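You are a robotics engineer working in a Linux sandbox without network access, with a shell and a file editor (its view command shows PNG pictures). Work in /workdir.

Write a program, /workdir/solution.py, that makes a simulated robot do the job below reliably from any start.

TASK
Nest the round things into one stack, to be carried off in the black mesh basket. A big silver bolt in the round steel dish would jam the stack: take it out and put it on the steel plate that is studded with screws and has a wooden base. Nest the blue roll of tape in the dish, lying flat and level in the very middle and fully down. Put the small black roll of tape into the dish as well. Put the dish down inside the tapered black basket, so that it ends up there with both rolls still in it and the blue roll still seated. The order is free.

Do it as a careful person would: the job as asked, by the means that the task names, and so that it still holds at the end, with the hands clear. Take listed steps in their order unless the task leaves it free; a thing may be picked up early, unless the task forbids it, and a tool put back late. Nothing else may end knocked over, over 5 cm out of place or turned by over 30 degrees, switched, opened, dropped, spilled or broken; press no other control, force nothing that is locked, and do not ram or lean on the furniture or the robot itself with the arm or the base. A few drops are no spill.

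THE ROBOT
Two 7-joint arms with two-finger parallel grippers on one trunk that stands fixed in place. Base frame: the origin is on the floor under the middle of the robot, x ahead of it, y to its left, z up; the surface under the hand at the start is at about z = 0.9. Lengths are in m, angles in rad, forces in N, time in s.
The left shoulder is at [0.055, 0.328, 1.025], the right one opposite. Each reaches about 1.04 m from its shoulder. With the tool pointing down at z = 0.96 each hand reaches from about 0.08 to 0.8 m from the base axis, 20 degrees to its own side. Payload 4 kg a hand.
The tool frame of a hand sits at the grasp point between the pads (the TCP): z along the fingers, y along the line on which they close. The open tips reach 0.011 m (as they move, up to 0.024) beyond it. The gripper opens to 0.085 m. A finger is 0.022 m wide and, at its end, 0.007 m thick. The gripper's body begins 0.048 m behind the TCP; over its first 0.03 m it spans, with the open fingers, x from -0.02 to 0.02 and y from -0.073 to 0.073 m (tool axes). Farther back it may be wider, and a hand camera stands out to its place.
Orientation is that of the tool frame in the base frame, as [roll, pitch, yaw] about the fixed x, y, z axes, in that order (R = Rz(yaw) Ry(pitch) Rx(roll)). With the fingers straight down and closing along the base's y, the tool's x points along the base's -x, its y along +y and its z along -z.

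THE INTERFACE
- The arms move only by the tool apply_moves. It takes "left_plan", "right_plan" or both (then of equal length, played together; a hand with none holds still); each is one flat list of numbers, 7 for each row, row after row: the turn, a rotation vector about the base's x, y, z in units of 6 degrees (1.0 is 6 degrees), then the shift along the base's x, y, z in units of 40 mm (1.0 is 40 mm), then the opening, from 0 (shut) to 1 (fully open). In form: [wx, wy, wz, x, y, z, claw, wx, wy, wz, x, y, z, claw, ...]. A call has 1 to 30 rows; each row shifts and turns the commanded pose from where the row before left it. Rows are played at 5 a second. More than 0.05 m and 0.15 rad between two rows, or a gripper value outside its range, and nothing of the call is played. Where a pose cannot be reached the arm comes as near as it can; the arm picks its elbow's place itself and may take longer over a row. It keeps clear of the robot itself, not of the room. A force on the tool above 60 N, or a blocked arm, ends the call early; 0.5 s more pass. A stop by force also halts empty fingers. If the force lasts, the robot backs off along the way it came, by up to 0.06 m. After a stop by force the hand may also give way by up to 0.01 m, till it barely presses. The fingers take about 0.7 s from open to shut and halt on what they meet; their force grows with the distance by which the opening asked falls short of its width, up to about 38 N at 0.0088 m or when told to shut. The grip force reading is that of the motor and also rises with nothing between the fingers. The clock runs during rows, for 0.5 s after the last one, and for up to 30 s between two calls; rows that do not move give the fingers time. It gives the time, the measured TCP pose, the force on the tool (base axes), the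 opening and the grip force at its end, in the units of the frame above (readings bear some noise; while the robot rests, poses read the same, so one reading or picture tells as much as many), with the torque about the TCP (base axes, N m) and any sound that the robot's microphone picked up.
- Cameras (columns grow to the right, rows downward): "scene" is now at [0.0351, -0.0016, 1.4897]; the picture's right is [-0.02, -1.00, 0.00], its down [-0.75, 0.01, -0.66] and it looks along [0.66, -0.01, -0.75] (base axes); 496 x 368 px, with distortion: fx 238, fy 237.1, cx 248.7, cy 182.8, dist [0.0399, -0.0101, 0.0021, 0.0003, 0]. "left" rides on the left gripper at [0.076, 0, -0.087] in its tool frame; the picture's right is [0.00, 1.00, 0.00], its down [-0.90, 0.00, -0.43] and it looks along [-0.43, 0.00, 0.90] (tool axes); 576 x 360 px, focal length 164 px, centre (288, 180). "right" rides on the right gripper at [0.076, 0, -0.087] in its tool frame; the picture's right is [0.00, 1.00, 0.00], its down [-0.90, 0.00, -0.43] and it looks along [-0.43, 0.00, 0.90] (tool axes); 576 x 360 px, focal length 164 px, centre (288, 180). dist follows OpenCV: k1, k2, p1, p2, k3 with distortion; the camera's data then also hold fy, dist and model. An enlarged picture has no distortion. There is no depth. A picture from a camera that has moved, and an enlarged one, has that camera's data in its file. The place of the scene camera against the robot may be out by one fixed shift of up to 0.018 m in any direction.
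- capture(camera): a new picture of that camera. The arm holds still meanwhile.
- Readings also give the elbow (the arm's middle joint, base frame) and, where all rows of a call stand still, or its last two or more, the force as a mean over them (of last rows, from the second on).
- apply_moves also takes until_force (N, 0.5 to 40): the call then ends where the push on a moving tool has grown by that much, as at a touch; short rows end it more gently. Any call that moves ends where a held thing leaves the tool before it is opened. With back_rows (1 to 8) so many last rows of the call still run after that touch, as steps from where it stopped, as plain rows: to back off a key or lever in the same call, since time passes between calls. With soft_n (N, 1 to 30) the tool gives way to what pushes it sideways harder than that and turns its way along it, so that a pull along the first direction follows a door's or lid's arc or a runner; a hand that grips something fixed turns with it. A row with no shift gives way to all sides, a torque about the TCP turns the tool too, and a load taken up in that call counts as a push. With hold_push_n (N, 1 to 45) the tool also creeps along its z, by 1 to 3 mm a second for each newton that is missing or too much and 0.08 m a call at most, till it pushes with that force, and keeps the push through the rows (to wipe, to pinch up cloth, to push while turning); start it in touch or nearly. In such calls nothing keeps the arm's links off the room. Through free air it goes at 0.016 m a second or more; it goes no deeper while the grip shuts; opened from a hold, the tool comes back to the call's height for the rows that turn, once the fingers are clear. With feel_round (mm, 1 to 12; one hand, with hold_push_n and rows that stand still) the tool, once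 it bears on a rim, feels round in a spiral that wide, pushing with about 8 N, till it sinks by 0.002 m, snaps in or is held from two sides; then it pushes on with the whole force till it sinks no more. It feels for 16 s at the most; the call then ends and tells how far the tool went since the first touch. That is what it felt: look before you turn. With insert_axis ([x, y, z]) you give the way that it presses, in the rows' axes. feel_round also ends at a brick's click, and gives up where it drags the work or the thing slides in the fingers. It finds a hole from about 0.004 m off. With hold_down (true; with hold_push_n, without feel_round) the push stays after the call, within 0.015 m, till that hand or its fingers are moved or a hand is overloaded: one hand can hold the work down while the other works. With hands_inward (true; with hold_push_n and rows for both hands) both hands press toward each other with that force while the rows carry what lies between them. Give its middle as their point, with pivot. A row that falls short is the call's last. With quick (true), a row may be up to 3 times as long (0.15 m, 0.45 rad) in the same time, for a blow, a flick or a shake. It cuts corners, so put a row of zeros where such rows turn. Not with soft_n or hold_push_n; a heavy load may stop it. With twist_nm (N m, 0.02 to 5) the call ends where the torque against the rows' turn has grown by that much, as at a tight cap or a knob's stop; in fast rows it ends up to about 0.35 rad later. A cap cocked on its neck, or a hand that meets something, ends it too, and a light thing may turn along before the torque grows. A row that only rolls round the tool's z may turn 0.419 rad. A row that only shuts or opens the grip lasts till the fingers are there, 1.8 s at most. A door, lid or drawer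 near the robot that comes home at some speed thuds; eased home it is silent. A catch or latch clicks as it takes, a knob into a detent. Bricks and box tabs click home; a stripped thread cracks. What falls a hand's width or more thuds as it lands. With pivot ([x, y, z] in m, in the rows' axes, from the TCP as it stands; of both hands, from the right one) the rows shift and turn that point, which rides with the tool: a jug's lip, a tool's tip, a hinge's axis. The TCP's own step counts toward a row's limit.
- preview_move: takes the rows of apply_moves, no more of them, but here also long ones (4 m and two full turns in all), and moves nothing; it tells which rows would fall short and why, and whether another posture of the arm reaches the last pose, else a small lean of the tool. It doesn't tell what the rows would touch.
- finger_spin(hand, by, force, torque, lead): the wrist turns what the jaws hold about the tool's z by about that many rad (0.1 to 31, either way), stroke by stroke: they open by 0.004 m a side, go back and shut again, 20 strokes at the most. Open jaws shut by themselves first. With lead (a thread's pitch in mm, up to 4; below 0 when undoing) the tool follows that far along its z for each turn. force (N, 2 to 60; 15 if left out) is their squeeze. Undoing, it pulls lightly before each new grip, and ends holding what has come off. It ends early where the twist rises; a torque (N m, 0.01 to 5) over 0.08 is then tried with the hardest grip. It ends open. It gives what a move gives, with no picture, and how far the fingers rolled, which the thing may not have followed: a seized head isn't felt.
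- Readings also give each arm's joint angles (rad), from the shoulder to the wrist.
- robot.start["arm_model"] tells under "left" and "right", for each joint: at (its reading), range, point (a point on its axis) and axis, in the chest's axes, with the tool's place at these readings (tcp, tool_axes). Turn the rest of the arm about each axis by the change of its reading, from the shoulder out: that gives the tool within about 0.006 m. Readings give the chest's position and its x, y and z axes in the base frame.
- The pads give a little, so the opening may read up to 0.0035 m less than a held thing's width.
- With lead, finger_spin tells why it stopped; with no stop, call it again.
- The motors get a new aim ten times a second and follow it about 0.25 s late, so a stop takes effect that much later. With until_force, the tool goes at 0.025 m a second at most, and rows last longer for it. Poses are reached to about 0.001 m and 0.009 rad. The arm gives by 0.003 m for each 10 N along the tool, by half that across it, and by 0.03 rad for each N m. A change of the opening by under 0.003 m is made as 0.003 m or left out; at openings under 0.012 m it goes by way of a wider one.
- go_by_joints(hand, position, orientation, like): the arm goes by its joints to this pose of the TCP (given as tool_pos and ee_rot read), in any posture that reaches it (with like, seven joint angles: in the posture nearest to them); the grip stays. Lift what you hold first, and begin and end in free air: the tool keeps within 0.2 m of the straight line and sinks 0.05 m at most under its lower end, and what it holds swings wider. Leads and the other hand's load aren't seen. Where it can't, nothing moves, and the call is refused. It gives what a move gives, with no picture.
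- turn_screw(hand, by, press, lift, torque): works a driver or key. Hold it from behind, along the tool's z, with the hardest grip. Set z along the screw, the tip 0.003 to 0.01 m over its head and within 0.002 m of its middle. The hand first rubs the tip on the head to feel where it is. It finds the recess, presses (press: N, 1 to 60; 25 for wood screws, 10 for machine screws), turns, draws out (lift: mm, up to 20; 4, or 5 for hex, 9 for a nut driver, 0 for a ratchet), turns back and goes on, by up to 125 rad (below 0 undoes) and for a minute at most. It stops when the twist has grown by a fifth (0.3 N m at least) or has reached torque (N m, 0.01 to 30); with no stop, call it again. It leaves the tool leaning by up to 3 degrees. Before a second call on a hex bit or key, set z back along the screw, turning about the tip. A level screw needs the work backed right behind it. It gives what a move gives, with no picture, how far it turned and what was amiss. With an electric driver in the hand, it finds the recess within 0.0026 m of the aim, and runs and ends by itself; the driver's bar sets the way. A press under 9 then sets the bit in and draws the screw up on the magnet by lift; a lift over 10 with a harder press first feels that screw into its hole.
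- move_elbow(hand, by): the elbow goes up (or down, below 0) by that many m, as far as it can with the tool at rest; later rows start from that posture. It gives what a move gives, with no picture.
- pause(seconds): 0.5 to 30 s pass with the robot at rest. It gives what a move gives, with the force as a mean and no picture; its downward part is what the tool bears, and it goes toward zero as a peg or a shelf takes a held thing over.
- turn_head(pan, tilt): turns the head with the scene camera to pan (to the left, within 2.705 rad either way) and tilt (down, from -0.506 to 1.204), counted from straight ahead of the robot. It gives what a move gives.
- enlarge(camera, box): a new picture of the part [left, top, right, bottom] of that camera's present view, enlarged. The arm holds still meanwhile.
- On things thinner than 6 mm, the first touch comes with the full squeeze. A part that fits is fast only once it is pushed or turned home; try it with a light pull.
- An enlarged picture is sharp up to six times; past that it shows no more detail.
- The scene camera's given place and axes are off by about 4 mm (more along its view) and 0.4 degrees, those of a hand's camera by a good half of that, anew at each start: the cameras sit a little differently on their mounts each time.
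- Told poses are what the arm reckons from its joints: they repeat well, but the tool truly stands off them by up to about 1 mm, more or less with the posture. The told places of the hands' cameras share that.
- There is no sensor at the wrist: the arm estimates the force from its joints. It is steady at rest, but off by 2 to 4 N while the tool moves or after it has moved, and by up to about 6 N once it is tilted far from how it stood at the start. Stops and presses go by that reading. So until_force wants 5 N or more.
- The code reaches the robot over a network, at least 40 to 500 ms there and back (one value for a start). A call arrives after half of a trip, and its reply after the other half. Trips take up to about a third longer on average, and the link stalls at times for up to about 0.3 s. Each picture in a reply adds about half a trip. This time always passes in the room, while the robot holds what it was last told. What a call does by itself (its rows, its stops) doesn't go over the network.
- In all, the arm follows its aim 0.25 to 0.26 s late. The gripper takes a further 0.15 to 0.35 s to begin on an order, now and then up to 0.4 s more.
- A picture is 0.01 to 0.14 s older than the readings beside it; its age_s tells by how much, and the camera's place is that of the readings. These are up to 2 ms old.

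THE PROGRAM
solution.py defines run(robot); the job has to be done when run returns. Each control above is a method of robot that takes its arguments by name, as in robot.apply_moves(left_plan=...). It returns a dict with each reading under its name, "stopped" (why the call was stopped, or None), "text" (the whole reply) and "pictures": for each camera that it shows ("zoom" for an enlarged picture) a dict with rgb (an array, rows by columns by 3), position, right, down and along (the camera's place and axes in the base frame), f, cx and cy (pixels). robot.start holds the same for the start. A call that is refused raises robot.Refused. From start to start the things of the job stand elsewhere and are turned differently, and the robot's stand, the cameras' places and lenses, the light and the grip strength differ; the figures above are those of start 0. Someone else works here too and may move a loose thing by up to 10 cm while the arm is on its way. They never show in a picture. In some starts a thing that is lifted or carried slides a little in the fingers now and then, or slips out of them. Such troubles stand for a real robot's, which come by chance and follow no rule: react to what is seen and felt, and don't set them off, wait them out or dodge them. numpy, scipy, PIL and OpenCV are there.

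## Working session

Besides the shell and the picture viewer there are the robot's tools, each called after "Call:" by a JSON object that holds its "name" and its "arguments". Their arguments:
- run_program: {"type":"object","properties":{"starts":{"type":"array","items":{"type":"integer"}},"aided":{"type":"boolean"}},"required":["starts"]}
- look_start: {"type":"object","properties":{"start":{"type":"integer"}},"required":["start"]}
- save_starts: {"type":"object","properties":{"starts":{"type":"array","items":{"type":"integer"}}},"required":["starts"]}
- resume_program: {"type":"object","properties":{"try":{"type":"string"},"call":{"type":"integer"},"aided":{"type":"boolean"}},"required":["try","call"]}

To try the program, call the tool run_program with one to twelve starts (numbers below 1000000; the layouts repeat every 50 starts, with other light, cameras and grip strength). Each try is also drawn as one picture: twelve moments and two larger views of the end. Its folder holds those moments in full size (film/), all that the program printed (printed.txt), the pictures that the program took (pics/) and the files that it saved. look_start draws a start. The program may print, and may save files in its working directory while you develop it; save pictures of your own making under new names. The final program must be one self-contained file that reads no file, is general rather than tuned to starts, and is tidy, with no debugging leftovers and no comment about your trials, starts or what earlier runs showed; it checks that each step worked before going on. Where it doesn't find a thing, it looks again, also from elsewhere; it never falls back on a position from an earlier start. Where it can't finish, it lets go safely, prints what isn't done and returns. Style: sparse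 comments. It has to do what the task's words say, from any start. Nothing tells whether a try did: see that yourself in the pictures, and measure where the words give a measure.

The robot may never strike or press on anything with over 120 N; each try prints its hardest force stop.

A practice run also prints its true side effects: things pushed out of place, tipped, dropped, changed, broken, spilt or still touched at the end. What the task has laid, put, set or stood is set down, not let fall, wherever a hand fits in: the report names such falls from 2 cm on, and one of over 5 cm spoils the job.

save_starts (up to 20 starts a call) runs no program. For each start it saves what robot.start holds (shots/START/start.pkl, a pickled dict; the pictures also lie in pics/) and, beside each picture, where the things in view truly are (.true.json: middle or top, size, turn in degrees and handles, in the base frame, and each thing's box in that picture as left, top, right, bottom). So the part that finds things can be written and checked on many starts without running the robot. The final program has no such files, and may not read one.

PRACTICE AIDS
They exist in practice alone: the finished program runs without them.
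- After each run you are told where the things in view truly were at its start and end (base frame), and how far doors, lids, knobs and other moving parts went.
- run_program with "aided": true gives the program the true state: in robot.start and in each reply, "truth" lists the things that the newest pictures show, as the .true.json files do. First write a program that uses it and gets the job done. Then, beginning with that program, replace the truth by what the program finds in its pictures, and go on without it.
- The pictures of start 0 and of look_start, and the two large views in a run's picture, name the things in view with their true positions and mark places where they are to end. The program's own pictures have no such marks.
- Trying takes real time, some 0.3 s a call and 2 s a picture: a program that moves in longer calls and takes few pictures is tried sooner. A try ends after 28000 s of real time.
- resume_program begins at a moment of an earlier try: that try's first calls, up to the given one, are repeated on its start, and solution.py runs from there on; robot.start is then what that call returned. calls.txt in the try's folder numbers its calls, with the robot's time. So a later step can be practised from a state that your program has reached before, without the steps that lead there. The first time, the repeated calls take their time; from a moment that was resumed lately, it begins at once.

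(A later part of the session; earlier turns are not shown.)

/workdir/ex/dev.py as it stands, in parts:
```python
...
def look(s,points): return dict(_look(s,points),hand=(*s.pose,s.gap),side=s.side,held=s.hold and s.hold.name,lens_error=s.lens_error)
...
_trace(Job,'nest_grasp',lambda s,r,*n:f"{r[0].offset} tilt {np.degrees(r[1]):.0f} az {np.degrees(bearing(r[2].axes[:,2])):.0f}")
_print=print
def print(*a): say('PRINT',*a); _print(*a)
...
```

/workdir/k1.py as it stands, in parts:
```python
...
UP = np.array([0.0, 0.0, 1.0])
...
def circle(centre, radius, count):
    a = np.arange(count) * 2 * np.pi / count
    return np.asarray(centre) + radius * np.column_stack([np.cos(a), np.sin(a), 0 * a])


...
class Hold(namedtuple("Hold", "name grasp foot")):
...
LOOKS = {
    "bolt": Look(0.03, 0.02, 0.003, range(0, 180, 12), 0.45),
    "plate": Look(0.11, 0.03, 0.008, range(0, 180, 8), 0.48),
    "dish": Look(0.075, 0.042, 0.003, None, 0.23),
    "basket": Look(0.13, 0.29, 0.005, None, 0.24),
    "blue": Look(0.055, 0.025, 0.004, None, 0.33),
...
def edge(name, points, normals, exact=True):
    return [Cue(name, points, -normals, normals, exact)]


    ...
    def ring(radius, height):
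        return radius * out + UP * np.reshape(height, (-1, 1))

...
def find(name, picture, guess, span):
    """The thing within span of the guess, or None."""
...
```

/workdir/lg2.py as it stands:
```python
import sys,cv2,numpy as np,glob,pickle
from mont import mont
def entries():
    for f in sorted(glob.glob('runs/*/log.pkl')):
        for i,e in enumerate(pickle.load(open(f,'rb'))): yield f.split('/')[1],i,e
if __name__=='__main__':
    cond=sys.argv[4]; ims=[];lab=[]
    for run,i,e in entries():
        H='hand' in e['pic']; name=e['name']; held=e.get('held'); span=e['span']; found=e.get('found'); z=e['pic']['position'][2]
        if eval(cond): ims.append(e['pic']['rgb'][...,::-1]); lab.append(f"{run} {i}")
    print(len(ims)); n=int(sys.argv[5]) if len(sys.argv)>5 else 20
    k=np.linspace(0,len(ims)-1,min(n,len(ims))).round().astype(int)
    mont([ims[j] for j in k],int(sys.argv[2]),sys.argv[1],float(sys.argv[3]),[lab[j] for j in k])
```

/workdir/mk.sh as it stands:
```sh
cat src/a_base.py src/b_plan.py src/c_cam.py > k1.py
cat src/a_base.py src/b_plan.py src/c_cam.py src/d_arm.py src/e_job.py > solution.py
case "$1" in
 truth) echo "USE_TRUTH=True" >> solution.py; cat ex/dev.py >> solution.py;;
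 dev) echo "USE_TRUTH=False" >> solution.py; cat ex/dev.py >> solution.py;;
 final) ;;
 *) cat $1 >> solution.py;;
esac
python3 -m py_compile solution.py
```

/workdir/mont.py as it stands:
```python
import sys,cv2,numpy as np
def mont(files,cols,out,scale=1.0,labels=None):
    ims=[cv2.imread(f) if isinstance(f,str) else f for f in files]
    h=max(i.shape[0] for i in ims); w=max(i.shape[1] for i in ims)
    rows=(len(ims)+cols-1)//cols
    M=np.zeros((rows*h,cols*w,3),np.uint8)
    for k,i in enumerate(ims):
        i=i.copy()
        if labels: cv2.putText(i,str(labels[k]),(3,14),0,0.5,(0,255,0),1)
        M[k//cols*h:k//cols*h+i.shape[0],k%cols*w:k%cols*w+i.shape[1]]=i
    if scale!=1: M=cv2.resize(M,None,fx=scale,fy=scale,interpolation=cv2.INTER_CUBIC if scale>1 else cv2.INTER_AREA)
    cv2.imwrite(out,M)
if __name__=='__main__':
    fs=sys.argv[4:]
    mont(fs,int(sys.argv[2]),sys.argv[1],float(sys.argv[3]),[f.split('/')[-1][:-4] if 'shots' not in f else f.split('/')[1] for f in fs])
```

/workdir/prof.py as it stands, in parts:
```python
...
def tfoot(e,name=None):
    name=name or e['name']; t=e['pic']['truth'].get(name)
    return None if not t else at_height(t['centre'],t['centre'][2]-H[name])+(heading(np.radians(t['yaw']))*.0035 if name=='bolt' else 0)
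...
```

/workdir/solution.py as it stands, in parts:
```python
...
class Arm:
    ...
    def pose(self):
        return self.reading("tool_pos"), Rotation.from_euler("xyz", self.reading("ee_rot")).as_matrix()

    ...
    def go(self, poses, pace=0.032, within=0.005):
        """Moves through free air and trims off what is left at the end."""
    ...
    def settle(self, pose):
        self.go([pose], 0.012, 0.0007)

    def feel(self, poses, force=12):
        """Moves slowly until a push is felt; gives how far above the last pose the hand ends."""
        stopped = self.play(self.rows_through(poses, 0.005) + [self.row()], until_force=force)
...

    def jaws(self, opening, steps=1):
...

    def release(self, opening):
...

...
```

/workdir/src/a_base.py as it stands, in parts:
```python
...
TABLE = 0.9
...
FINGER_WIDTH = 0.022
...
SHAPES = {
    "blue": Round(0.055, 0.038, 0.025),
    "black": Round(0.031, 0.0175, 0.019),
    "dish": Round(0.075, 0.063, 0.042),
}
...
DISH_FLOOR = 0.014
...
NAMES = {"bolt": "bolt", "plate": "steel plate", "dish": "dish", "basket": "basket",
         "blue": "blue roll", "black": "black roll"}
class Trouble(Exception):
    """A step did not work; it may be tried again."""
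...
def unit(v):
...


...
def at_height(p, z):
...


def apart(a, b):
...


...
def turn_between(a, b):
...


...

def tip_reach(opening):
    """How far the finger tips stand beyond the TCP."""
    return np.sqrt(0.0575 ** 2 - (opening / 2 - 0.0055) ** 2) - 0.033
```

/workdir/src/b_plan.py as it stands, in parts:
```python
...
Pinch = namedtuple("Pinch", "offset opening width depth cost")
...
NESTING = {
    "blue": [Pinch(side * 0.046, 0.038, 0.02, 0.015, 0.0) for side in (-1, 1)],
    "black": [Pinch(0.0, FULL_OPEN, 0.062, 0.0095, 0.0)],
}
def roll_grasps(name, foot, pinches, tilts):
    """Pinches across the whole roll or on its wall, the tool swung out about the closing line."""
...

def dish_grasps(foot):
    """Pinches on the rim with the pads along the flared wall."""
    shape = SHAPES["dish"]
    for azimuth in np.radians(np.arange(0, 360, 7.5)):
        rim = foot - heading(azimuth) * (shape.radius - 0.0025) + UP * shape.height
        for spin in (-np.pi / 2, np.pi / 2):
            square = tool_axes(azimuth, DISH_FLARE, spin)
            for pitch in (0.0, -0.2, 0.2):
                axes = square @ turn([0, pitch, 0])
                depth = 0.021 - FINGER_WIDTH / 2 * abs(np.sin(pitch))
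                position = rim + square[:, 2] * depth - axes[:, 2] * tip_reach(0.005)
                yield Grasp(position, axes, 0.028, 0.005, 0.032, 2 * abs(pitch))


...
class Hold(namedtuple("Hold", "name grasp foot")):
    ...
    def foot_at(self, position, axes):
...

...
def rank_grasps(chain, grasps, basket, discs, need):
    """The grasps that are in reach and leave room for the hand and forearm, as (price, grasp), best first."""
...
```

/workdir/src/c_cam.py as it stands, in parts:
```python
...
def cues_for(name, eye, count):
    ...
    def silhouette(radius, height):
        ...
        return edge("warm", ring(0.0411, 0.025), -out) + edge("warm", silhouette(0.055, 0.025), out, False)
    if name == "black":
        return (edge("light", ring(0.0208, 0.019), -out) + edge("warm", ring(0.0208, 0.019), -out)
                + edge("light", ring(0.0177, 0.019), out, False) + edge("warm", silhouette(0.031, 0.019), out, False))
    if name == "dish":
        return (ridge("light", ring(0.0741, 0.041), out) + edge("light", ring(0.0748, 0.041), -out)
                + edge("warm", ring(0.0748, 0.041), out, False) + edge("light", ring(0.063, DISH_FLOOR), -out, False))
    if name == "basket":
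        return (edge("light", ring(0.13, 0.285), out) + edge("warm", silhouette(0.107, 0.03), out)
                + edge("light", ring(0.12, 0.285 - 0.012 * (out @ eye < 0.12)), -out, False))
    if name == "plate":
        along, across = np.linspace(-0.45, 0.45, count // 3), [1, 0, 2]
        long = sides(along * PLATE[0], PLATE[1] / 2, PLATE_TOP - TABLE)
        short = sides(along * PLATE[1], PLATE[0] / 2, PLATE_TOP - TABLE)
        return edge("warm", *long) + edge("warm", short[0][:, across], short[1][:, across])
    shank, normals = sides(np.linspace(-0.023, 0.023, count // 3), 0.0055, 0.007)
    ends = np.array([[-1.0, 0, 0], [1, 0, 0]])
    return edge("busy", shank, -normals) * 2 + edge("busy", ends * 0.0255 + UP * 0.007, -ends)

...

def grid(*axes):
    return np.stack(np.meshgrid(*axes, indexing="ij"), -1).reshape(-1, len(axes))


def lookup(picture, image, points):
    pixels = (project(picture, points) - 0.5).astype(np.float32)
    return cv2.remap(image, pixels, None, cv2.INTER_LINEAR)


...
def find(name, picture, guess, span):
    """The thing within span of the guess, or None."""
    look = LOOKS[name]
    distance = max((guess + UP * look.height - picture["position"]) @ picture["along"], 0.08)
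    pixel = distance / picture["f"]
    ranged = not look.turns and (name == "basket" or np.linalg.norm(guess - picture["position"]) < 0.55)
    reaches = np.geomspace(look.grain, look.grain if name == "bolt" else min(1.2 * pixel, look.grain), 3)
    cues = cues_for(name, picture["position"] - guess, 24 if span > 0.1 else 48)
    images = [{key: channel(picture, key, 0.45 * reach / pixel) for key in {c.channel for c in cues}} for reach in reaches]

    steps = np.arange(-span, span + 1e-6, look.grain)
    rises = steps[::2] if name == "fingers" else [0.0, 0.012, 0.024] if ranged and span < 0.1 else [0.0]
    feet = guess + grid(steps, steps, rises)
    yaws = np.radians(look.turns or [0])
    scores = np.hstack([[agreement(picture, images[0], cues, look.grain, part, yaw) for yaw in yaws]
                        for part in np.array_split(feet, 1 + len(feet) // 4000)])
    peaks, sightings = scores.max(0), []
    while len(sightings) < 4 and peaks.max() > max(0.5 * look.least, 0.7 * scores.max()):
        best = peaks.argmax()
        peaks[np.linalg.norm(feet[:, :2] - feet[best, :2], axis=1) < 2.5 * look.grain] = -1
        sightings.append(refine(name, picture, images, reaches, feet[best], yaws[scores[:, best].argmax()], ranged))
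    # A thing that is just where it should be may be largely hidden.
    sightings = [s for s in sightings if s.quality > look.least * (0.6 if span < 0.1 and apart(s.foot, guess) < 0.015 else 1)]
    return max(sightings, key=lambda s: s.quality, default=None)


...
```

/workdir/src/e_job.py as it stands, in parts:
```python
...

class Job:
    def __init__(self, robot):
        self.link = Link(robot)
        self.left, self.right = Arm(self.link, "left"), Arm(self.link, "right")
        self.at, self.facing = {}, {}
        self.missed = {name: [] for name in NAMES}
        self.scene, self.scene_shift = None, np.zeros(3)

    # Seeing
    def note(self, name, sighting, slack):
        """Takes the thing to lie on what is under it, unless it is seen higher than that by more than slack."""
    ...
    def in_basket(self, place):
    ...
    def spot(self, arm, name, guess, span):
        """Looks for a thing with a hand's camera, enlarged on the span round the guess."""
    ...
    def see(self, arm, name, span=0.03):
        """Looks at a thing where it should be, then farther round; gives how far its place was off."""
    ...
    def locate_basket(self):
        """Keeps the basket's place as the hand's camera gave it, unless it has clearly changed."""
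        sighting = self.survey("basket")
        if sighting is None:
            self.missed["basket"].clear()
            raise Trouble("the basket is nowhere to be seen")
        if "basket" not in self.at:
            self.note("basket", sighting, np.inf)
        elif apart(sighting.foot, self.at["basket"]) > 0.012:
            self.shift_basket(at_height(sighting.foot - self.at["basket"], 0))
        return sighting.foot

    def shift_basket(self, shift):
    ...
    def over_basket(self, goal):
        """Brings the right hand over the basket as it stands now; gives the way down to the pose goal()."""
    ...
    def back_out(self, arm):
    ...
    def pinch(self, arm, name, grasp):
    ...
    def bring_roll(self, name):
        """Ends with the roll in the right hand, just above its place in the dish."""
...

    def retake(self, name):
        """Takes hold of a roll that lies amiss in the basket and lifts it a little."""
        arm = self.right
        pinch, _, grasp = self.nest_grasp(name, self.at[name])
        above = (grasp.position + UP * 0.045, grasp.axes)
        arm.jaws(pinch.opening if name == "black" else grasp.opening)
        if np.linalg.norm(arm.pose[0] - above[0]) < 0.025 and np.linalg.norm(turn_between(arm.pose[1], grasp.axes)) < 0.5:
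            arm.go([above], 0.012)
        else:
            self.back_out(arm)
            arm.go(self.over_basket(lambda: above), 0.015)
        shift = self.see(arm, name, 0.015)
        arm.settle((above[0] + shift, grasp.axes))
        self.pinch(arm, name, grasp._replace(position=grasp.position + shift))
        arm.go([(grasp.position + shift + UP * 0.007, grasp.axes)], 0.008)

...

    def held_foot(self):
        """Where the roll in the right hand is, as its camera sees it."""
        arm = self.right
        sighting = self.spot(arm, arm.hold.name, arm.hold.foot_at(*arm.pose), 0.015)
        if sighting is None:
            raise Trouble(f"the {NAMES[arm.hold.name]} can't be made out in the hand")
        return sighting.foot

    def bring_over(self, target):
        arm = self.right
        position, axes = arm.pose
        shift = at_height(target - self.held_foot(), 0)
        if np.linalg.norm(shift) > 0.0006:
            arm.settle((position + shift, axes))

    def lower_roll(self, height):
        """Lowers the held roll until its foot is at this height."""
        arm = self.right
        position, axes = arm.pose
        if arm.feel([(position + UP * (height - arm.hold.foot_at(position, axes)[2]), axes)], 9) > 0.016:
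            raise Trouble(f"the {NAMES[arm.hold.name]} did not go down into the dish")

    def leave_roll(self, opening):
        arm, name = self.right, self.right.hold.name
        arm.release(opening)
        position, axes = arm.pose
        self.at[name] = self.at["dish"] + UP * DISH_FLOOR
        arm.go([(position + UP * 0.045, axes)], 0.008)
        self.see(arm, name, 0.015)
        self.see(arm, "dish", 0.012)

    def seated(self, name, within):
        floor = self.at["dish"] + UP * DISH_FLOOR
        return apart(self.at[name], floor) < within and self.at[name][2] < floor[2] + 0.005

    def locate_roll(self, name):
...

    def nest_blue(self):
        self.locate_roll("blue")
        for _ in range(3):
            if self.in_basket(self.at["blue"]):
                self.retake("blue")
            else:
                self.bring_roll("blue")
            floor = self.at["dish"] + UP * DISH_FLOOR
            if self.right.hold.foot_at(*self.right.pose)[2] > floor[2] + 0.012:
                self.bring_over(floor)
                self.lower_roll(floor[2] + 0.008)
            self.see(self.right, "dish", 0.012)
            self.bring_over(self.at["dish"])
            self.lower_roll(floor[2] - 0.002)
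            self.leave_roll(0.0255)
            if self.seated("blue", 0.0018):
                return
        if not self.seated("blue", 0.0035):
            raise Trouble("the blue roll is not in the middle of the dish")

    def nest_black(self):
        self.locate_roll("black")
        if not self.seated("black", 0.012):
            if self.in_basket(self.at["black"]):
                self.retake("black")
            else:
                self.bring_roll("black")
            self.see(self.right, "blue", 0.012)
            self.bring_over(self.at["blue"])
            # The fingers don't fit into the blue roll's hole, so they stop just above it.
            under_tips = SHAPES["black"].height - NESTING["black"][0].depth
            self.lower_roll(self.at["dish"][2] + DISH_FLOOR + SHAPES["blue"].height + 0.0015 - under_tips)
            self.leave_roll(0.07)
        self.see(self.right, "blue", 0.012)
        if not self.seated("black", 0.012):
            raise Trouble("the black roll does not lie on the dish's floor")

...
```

View /workdir/v/a.png

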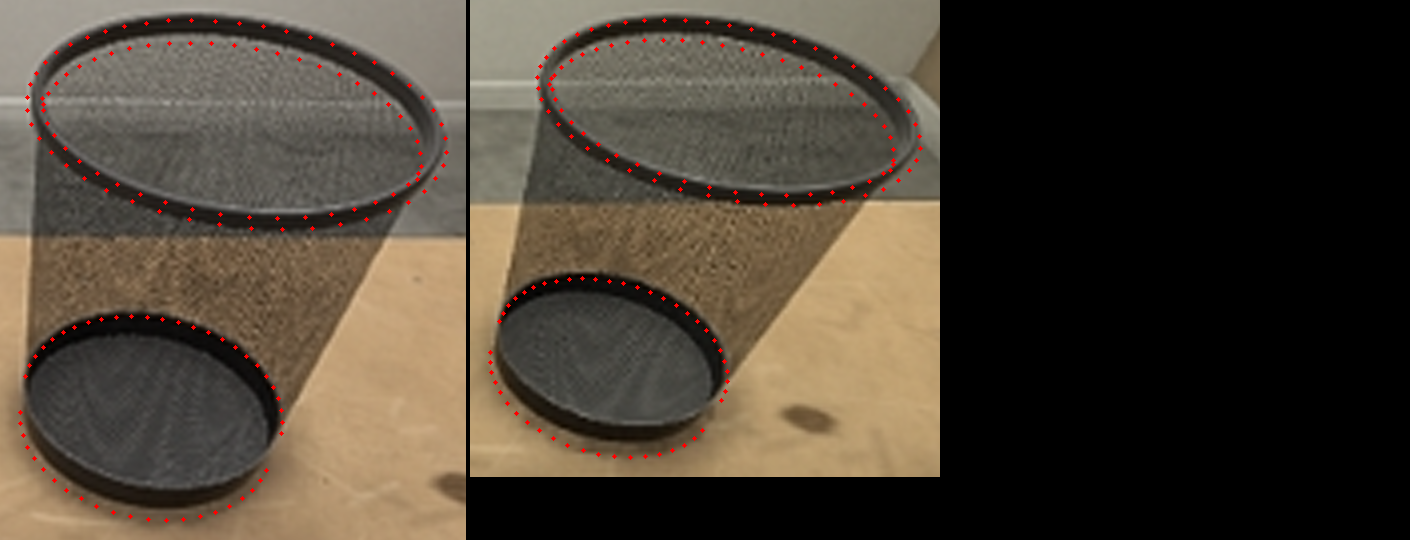

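```bash
cd /workdir && cat > fb.py <<'E'
import numpy as np,k1
from k1 import *
from lg2 import entries
from prof import tfoot
from scipy.optimize import minimize
np.set_printoptions(precision=1,suppress=True,linewidth=200)
LOOKS['basket']=LOOKS['basket']._replace(least=.05)
E=[e for r,i,e in entries() if e['name']=='basket' and e['found'] and not e['held'] and (i<5 or ('hand' in e['pic'] and i<30))]
print(len(E))
P=np.array([.29,.274,.122,.274,.105,.022])
def cues(name,eye,count):
    out=circle(np.zeros(3),1,count); ring=lambda r,h:r*out+UP*np.reshape(h,(-1,1)); far=out@eye<.125
    return edge('light',ring(.13,np.where(far,P[0],P[1])),out)+edge('light',ring(P[2],np.where(far,P[3],P[0])),-out)+edge('warm',ring(P[4],P[5]*(out@eye<.105)),out)
k1.cues_for=cues
def f(x,show=False):
    P[:]=x; S=[find('basket',e['pic'],e['found'][0],.015) for e in E]
    if show:
        for e,s in zip(E,S): print('H' if 'hand' in e['pic'] else 'S',(s.foot-tfoot(e))*1e3,round(s.quality,2))
    return -np.mean([s.quality if s else 0 for s in S])
x0=P.copy(); r=minimize(f,x0,method='Nelder-Mead',options=dict(maxfev=150,initial_simplex=np.vstack([x0,x0+np.eye(6)*.003]))); print(r.x*1e3,r.fun,f(x0)); f(r.x,True)
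E
python3 fb.py
```

```text
31
[286.7 274.9 128.6 276.1 106.3  18.3] -0.5728515386581421 -0.40408432
S [ 11.4 -10.3 -19. ] 0.64
H [ 0.2 -2.5 -9.4] 0.52
S [  9.9  -9.8 -18. ] 0.64
H [-0.3 -3.3 -9.1] 0.47
S [ 16.7  -2.1 -21.4] 0.62
H [-1.5  0.2 -8.8] 0.61
S [ 16.9  -2.2 -21.6] 0.62
H [-1.6  0.5 -9.3] 0.52
S [ 18.3  -5.7 -15.3] 0.63
H [-0.2 -5.5 -5.4] 0.51
H [-0.4 -2.9 -5.7] 0.51
H [-0.3 -2.1 -5.4] 0.47
S [ 16.2  -2.9 -20.4] 0.64
H [-1.5 -1.5 -6.3] 0.58
S [ 16.2  -2.9 -20.4] 0.64
H [-0.9 -1.7 -6.5] 0.5
S [ 17.3  -5.3 -22.2] 0.62
H [-3.3 -1.2 -8.2] 0.61
S [ 17.6  -5.3 -22.2] 0.62
H [-3.6 -1.9 -7.9] 0.53
S [ 11.  -14.5 -10.8] 0.62
H [  2.4  -2.7 -10.6] 0.53
S [ 11.  -14.5 -10.8] 0.62
H [  2.1  -2.8 -10. ] 0.49
S [ 16.8 -19.2 -19. ] 0.57
H [-1.7  0.8 -8. ] 0.61
S [ 16.  -19.  -18.7] 0.57
H [-1.9  0.4 -8.2] 0.51
S [ 20.7  -1.8 -25.5] 0.64
H [-0.6  0.6 -9.1] 0.58
H [-1.   0.1 -9.3] 0.49
```

```bash
cd /workdir && python3 - <<'E'
s=open('src/c_cam.py').read()
old=s[s.index('        return (edge("light", ring(0.13, 0.285)'):s.index('    if name == "plate":')]
s=s.replace(old,'''        band = 0.014 * (out @ eye > 0.13)
        return (edge("light", ring(0.13, 0.287 - band), out) + edge("light", ring(0.124, 0.273 + band), -out)
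                + edge("warm", silhouette(0.104, 0.018), out))
''')
open('src/c_cam.py','w').write(s)
E
sh mk.sh dev; python3 vt.py basket "H and not held"; python3 vt.py basket "H and held"; python3 vt.py basket "not H and run<'017'";  python3 vt.py dish "not H and run<'017'"; python3 vq.py basket 1
```

```text
basket 27 good q [ 41.5  43.   48.   56.1] err mean [-0.1 -0.4 -0.1] sd [ 1.1  1.4  1.3] false [ 15.3] t 0.05 0.11
start15 22 dish in [  0.1   8.5  28.9] 0.24 
start2 26 dish in [  3.7   7.7  17.1] 0.25 
basket 21 good q [ 20.4  22.3  39.8  49.1] err mean [ 0.9  0.5  2. ] sd [ 1.7  2.7  5.3] false [ 25.4  24.1] t 0.05 0.11
basket 53 good q [ 52.4  52.8  55.6  61.4] err mean [  8.1  -5.  -11.2] sd [ 2.9  5.4  3.6] false [ 12.   11.2  11.2  11.   10.9  10.9  10.8  10.8] t 0.09 0.17
dish 19 good q [ 27.7  28.   37.2  41.9] err mean [-11.   -1.3   0. ] sd [ 3.4  5.3  0. ] false [ 16.4  14.8  14.8  14.7  14.7  14.5  14.4  14.4] t 0.11 0.13
basket H 51 true 20(16s19:20) 22(17s0:27) 23(16s0:20) 24(15s1:20) med 46 | false 16(16s2:69) 14(16s27:50) 13(16s27:31) 13(16s2:55)
basket S 62 true 52(16s3:1) 53(16s3:6) 53(16s3:15) 53(16s3:4) med 56 | false 12(16s2:20) 11(16s19:34) 11(16s2:41) 11(17s0:30)
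```

```bash
cd /workdir && python3 - <<'E'
s=open('src/c_cam.py').read()
s=s.replace('''    ranged = not look.turns and (name == "basket" or np.linalg.norm(guess - picture["position"]) < 0.55)
''','''    close = np.linalg.norm(guess - picture["position"]) < 0.58
    ranged = not close if name == "basket" else close and not look.turns
''')
open('src/c_cam.py','w').write(s)

s=open('src/b_plan.py').read()
s=s.replace('''def dish_grasps(foot):''','''def nudges(foot, goal, axes):
    """Where finger tips in the blue roll's hole end when they have pushed it from foot to goal."""
    way, opening = unit(goal - foot), 0.024
    corners = grid([-FINGER_WIDTH / 2, FINGER_WIDTH / 2], [-opening / 2 - 0.007, opening / 2 + 0.007])
    for grasp in roll_grasps("blue", goal, [Pinch(0.0, opening, opening, 0.011, 0.0)], np.radians(np.arange(3, 22, 3))):
        across = grasp.axes[:, 1]
        ahead = corners @ [np.cross(UP, across) @ way, across @ way]
        stroke = min(np.sqrt(SHAPES["blue"].bore ** 2 - (corners ** 2).sum(1) + ahead ** 2) - ahead)
        yield grasp._replace(position=grasp.position + way * stroke,
                             cost=grasp.cost + np.linalg.norm(turn_between(axes, grasp.axes)))


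def dish_grasps(foot):''')
open('src/b_plan.py','w').write(s)

s=open('src/c_cam.py').read()
g=s[s.index("def grid("):s.index("def lookup(")]
s=s.replace(g,'')
open('src/c_cam.py','w').write(s)
s=open('src/a_base.py').read()
s=s.replace("def tip_reach(",g+"def tip_reach(")
open('src/a_base.py','w').write(s)

s=open('src/e_job.py').read()
s=s.replace('''        if "basket" not in self.at:
            self.note("basket", sighting, np.inf)
        elif apart(sighting.foot, self.at["basket"]) > 0.012:
            self.shift_basket(at_height(sighting.foot - self.at["basket"], 0))
        return sighting.foot
''','''        ray = sighting.foot - self.scene["position"]
        foot = sighting.foot + ray * (TABLE - sighting.foot[2]) / ray[2]
        if apart(foot, self.at.setdefault("basket", foot)) > 0.012:
            self.shift_basket(foot - self.at["basket"])
        return foot
''')
old=s[s.index("        above = (grasp.position + UP * 0.045, grasp.axes)"):s.index("        shift = self.see(arm, name, 0.015)\n        arm.settle((above")]
s=s.replace(old,'''        above = (grasp.position + UP * 0.045, grasp.axes)
        arm.jaws(pinch.opening if name == "black" else grasp.opening)
        self.reach_in(above)
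''')
s=s.replace('''    def retake(self''','''    def reach_in(self, pose):
        """Brings the empty right hand to a pose deep in the basket."""
        arm = self.right
        if np.linalg.norm(arm.pose[0] - pose[0]) < 0.08 and np.linalg.norm(turn_between(arm.pose[1], pose[1])) < 0.5:
            arm.go([pose], 0.012)
        else:
            self.back_out(arm)
            arm.go(self.over_basket(lambda: pose), 0.015)

    def nudge_blue(self, extra):
        """Pushes the blue roll toward the dish's middle from inside its hole; gives how far it ends short."""
        arm, foot = self.right, self.at["blue"]
        goal = at_height(self.at["dish"], foot[2])
        rated = rank_grasps(arm.chain, list(nudges(foot, goal, arm.pose[1])), self.at["basket"], [], -0.002)
        if not rated:
            raise Trouble("there is no room for the hand at the blue roll")
        end, way = rated[0][1], unit(goal - foot)
        arm.jaws(end.opening)
        self.reach_in((end.position - way * 0.012 + UP * 0.035, end.axes))
        shift = self.see(arm, "blue", 0.012)
        start = end.position + shift - way * (apart(foot, goal) + 0.004)
        arm.settle((start + UP * 0.02, end.axes))
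        if arm.feel([(start, end.axes)], 8) > 0.004:
            raise Trouble("the fingers missed the blue roll's hole")
        arm.go([(end.position + shift + way * extra, end.axes)], 0.002)
        arm.go([(start, end.axes), (start - way * 0.008 + UP * 0.04, end.axes)], 0.008)
        self.see(arm, "blue", 0.012)
        self.see(arm, "dish", 0.012)
        return (self.at["dish"] - self.at["blue"])[:2] @ way[:2]

    def retake(self''')
old=s[s.index("    def held_foot"):s.index("    def seated")]
s=s.replace(old,'''    def bring_over(self, target):
        """Centres the held roll over the target, going by where the camera sees it in the hand."""
        arm = self.right
        position, axes = arm.pose
        sighting = self.spot(arm, arm.hold.name, arm.hold.foot_at(position, axes), 0.015)
        if sighting is None:
            raise Trouble(f"the {NAMES[arm.hold.name]} can't be made out in the hand")
        arm.hold = arm.hold._replace(grasp=arm.hold.grasp._replace(position=position, axes=axes), foot=sighting.foot)
        if apart(target, sighting.foot) > 0.0006:
            arm.settle((position + at_height(target - sighting.foot, 0), axes))

    def lower_roll(self, by):
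        arm = self.right
        position, axes = arm.pose
        if arm.feel([(position - UP * by, axes)], 9) > 0.012:
            raise Trouble(f"the {NAMES[arm.hold.name]} did not go down into the dish")

    def leave_roll(self, play):
        arm, name = self.right, self.right.hold.name
        arm.release(arm.gap + play)
        position, axes = arm.pose
        self.at[name] = self.at["dish"] + UP * DISH_FLOOR
        arm.go([(position + UP * 0.045, axes)], 0.008)
        self.see(arm, name, 0.015)
        self.see(arm, "dish", 0.012)

''')
old=s[s.index("    def nest_blue"):s.index("    def nest_black")]
s=s.replace(old,'''    def nest_blue(self):
        arm = self.right
        self.locate_roll("blue")
        if "blue" not in self.laid or not self.seated("blue", 0.012):
            if self.in_basket(self.at["blue"]):
                self.retake("blue")
            else:
                self.bring_roll("blue")
                self.bring_over(self.at["dish"])
                self.lower_roll(arm.hold.foot[2] - self.at["dish"][2] - DISH_FLOOR - 0.008)
            self.see(arm, "dish", 0.012)
            self.bring_over(self.at["dish"])
            self.lower_roll(arm.hold.foot[2] - self.at["dish"][2] - DISH_FLOOR + 0.002)
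            # There is next to no room between the outer finger and the dish's wall.
            self.leave_roll(0.0035)
            self.laid.add("blue")
        extra = 0.0
        for _ in range(4):
            if self.seated("blue", NUDGE) or not self.seated("blue", 0.012):
                break
            extra += np.clip(self.nudge_blue(extra), -0.002, 0.002)
        if not self.seated("blue", 0.0025):
            raise Trouble("the blue roll is not in the middle of the dish")

''')
s=s.replace('''            under_tips = SHAPES["black"].height - NESTING["black"][0].depth
            self.lower_roll(self.at["dish"][2] + DISH_FLOOR + SHAPES["blue"].height + 0.0015 - under_tips)
            self.leave_roll(0.07)
''','''            self.lower_roll(self.right.tip_height - self.at["dish"][2] - DISH_FLOOR - SHAPES["blue"].height - 0.0015)
            self.leave_roll(0.009)
''')
s=s.replace('''        self.missed = {name''','''        self.laid = set()
        self.missed = {name''')
s=s.replace("class Job:","NUDGE = 0.0012\n\n\nclass Job:")
open('src/e_job.py','w').write(s)
E
sed -i "s/^_print=print/_trace(Job,'nudge_blue',lambda s,r,x:f'extra {x:.4f} short {r:.4f}')\n_print=print/" ex/dev.py
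sh mk.sh dev; python3 vt.py basket "H and held"; echo "NUDGE=0.0004" >> solution.py
```

```text
basket 23 good q [ 12.2  17.   37.9  49.4] err mean [ 0.5 -0.4  0. ] sd [ 1.6  1.8  0. ] false [] t 0.02 0.03
```

Call:
{"name": "run_program", "arguments": {"starts": [0,4], "aided": true}}

```text
start 0: the program ran to its end; ended at 478 s after 231 calls; force stops 0; side effects: none; picture: runs/018_start0/film.png
truly, at the start (base frame, m): ten millimetre bolt middle [0.63, 0.14, 0.923], turned 90.0 degrees; steel test plate middle [0.261, 0.236, 0.916], turned 74.0 degrees; masking tape middle [0.775, 0.204, 0.912], turned 178.0 degrees; steel parts dish middle [0.63, 0.14, 0.921], turned 90.0 degrees; insulating tape middle [0.781, -0.004, 0.909], turned 37.0 degrees; waste paper basket middle [0.634, -0.221, 1.045], turned -13.0 degrees; hex socket screw middle [0.3, 0.272, 0.928], turned 74.0 degrees; gauge spindle middle [0.34, 0.459, 0.937], turned to 0.0 degrees (shut 0.0, open 122.0); red peak hand middle [0.334, 0.452, 0.932], turned to 0.0 degrees (shut 0.0, open 124.0); star screw middle [0.292, 0.243, 0.928], turned 74.0 degrees; big hex bolt middle [0.252, 0.301, 0.928], turned 74.0 degrees; back cover screw middle [0.272, -0.452, 0.941], turned 90.0 degrees; purple case lid middle [0.333, -0.228, 0.909], turned to 190.6 degrees (shut 0.0, open 191.0); torque gauge middle [0.34, 0.46, 0.915], turned 90.0 degrees; slotted screw middle [0.284, 0.214, 0.928], turned 74.0 degrees; middle hex bolt middle [0.236, 0.243, 0.928], turned 74.0 degrees
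truly, at the end (base frame, m): ten millimetre bolt middle [0.261, 0.231, 0.939], turned 72.0 degrees; steel test plate middle [0.261, 0.236, 0.916], turned 74.0 degrees; masking tape middle [0.625, -0.232, 0.93], turned 39.0 degrees; steel parts dish middle [0.626, -0.232, 0.925], turned -20.0 degrees; insulating tape middle [0.625, -0.232, 0.927], turned -9.0 degrees; waste paper basket middle [0.632, -0.23, 1.045], turned -13.0 degrees; box cover plate middle [0.3, -0.5, 0.941], turned 90.0 degrees; gauge spindle middle [0.34, 0.459, 0.937], turned to 0.0 degrees (shut 0.0, open 122.0); red peak hand middle [0.334, 0.452, 0.932], turned to 0.0 degrees (shut 0.0, open 124.0); die-cast box middle [0.3, -0.5, 0.92], turned 90.0 degrees; torque gauge middle [0.34, 0.46, 0.915], turned 90.0 degrees; sheared bolt head middle [0.47, 0.565, 0.905], turned 105.0 degrees; ten millimetre nut middle [0.55, 0.565, 0.904], turned 90.0 degrees; lid middle [0.23, -0.82, 1.053], turned 110.0 degrees; ten millimetre washer middle [0.58, 0.615, 0.901], turned 115.0 degrees; yellow rag middle [0.47, -0.76, 0.903], its own corners [[0.615, -0.865, 0.902], [0.58, -0.628, 0.904], [0.327, -0.657, 0.901], [0.359, -0.901, 0.903]], 95% lying open
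truly, parts that move: gauge spindle turns from 0 (shut) to 122 (open) degrees: 0 at the start, 0 to 0 on the way, 0 at the end; red peak hand turns from 0 (shut) to 124 (open) degrees: 0 at the start, 0 to 0 on the way, 0 at the end; purple case lid turns from 0 (shut) to 191 (open) degrees: 190.6 at the start, 190.6 to 190.6 on the way, 190.6 at the end; shaft clip slides from 0 (shut) to 2 (open) mm: -0 at the start, -0 to -0 on the way, -0 at the end; clear bit cover turns from 0 (shut) to 200 (open) degrees: 200 at the start, 200 to 200 on the way, 200 at the end; ratchet collar turns from -24 (shut) to 24 (open) degrees: -0 at the start, -0 to -0 on the way, -0 at the end
Trying again: the right arm was stopped: stopped in row 5 (right hand): the held thing left the tool; the commanded pose is now the measured one
Trying again: the right arm was stopped: stopped in row 12 (right hand): the held thing left the tool; the commanded pose is now the measured one
Trying again: the right arm was stopped: stopped in row 5 (right hand): the held thing left the tool; the commanded pose is now the measured one
 100.3 STOP stopped in row 5 (right hand): the held thing left the tool; the commanded  [0.3662, 0.5455, 1.1202] [0.5523, 0.1048, 1.1254]
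 384.1 STOP stopped in row 12 (right hand): the held thing left the tool; the commanded [0.3662, 0.5459, 1.1205] [0.6438, 0.037, 1.011]
 417.8 STOP stopped in row 5 (right hand): the held thing left the tool; the commanded  [0.3662, 0.5459, 1.1204] [0.6198, 0.0669, 1.1062]

start 4: the program ran to its end; ended at 411 s after 200 calls; force stops 0; side effects: none; picture: runs/018_start4/film.png
truly, at the start (base frame, m): ten millimetre bolt middle [0.63, 0.04, 0.923], turned 90.0 degrees; steel test plate middle [0.246, 0.051, 0.916], turned 8.0 degrees; masking tape middle [0.778, 0.292, 0.912], turned 102.0 degrees; steel parts dish middle [0.63, 0.04, 0.921], turned 90.0 degrees; insulating tape middle [0.772, 0.113, 0.909], turned -67.0 degrees; waste paper basket middle [0.63, -0.25, 1.045], turned 90.0 degrees; gauge spindle middle [0.34, 0.359, 0.937], turned to 0.0 degrees (shut 0.0, open 122.0); red peak hand middle [0.334, 0.352, 0.932], turned to 0.0 degrees (shut 0.0, open 124.0); torque gauge middle [0.34, 0.36, 0.915], turned 90.0 degrees; purple case lid middle [0.333, -0.328, 0.909], turned to 190.6 degrees (shut 0.0, open 191.0); extension bar middle [0.273, -0.245, 0.932], turned -90.0 degrees; screwdriver set case middle [0.335, -0.226, 0.919], turned 90.0 degrees; seven millimetre socket middle [0.298, -0.217, 0.923], turned 79.0 degrees; hex bit middle [0.426, -0.189, 0.925], turned 90.0 degrees; eight millimetre socket middle [0.298, -0.201, 0.923], turned 116.0 degrees; six millimetre socket middle [0.272, -0.217, 0.923], turned 92.0 degrees
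truly, at the end (base frame, m): ten millimetre bolt middle [0.252, 0.053, 0.939], turned -175.0 degrees; steel test plate middle [0.246, 0.051, 0.916], turned 8.0 degrees; masking tape middle [0.625, -0.256, 0.93], turned -32.0 degrees; steel parts dish middle [0.625, -0.256, 0.925], turned -22.0 degrees; insulating tape middle [0.626, -0.256, 0.927], turned -61.0 degrees; waste paper basket middle [0.628, -0.254, 1.045], turned 90.0 degrees; box cover plate middle [0.3, -0.6, 0.941], turned 90.0 degrees; front cover screw middle [0.328, -0.648, 0.941], turned 90.0 degrees; die-cast box middle [0.3, -0.6, 0.92], turned 90.0 degrees; sheared bolt head middle [0.47, 0.465, 0.905], turned 105.0 degrees; gauge spindle middle [0.34, 0.359, 0.937], turned to 0.0 degrees (shut 0.0, open 122.0); red peak hand middle [0.334, 0.352, 0.932], turned to 0.0 degrees (shut 0.0, open 124.0); torque gauge middle [0.34, 0.36, 0.915], turned 90.0 degrees; ten millimetre nut middle [0.55, 0.465, 0.904], turned 90.0 degrees; purple case lid middle [0.333, -0.328, 0.909], turned to 190.6 degrees (shut 0.0, open 191.0); ratchet screwdriver middle [0.173, -0.419, 0.916], turned -3.0 degrees
truly, parts that move: gauge spindle turns from 0 (shut) to 122 (open) degrees: 0 at the start, 0 to 0 on the way, 0 at the end; red peak hand turns from 0 (shut) to 124 (open) degrees: 0 at the start, 0 to 0 on the way, 0 at the end; purple case lid turns from 0 (shut) to 191 (open) degrees: 190.6 at the start, 190.6 to 190.6 on the way, 190.6 at the end; ratchet collar turns from -24 (shut) to 24 (open) degrees: -0 at the start, -0 to -0 on the way, -0 at the end; clear bit cover turns from 0 (shut) to 200 (open) degrees: 200 at the start, 200 to 200 on the way, 200 at the end; magnetic bit holder turns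 from 0 (shut) to 360 (open) degrees: -0 at the start, -0 to -0 on the way, -0 at the end
```

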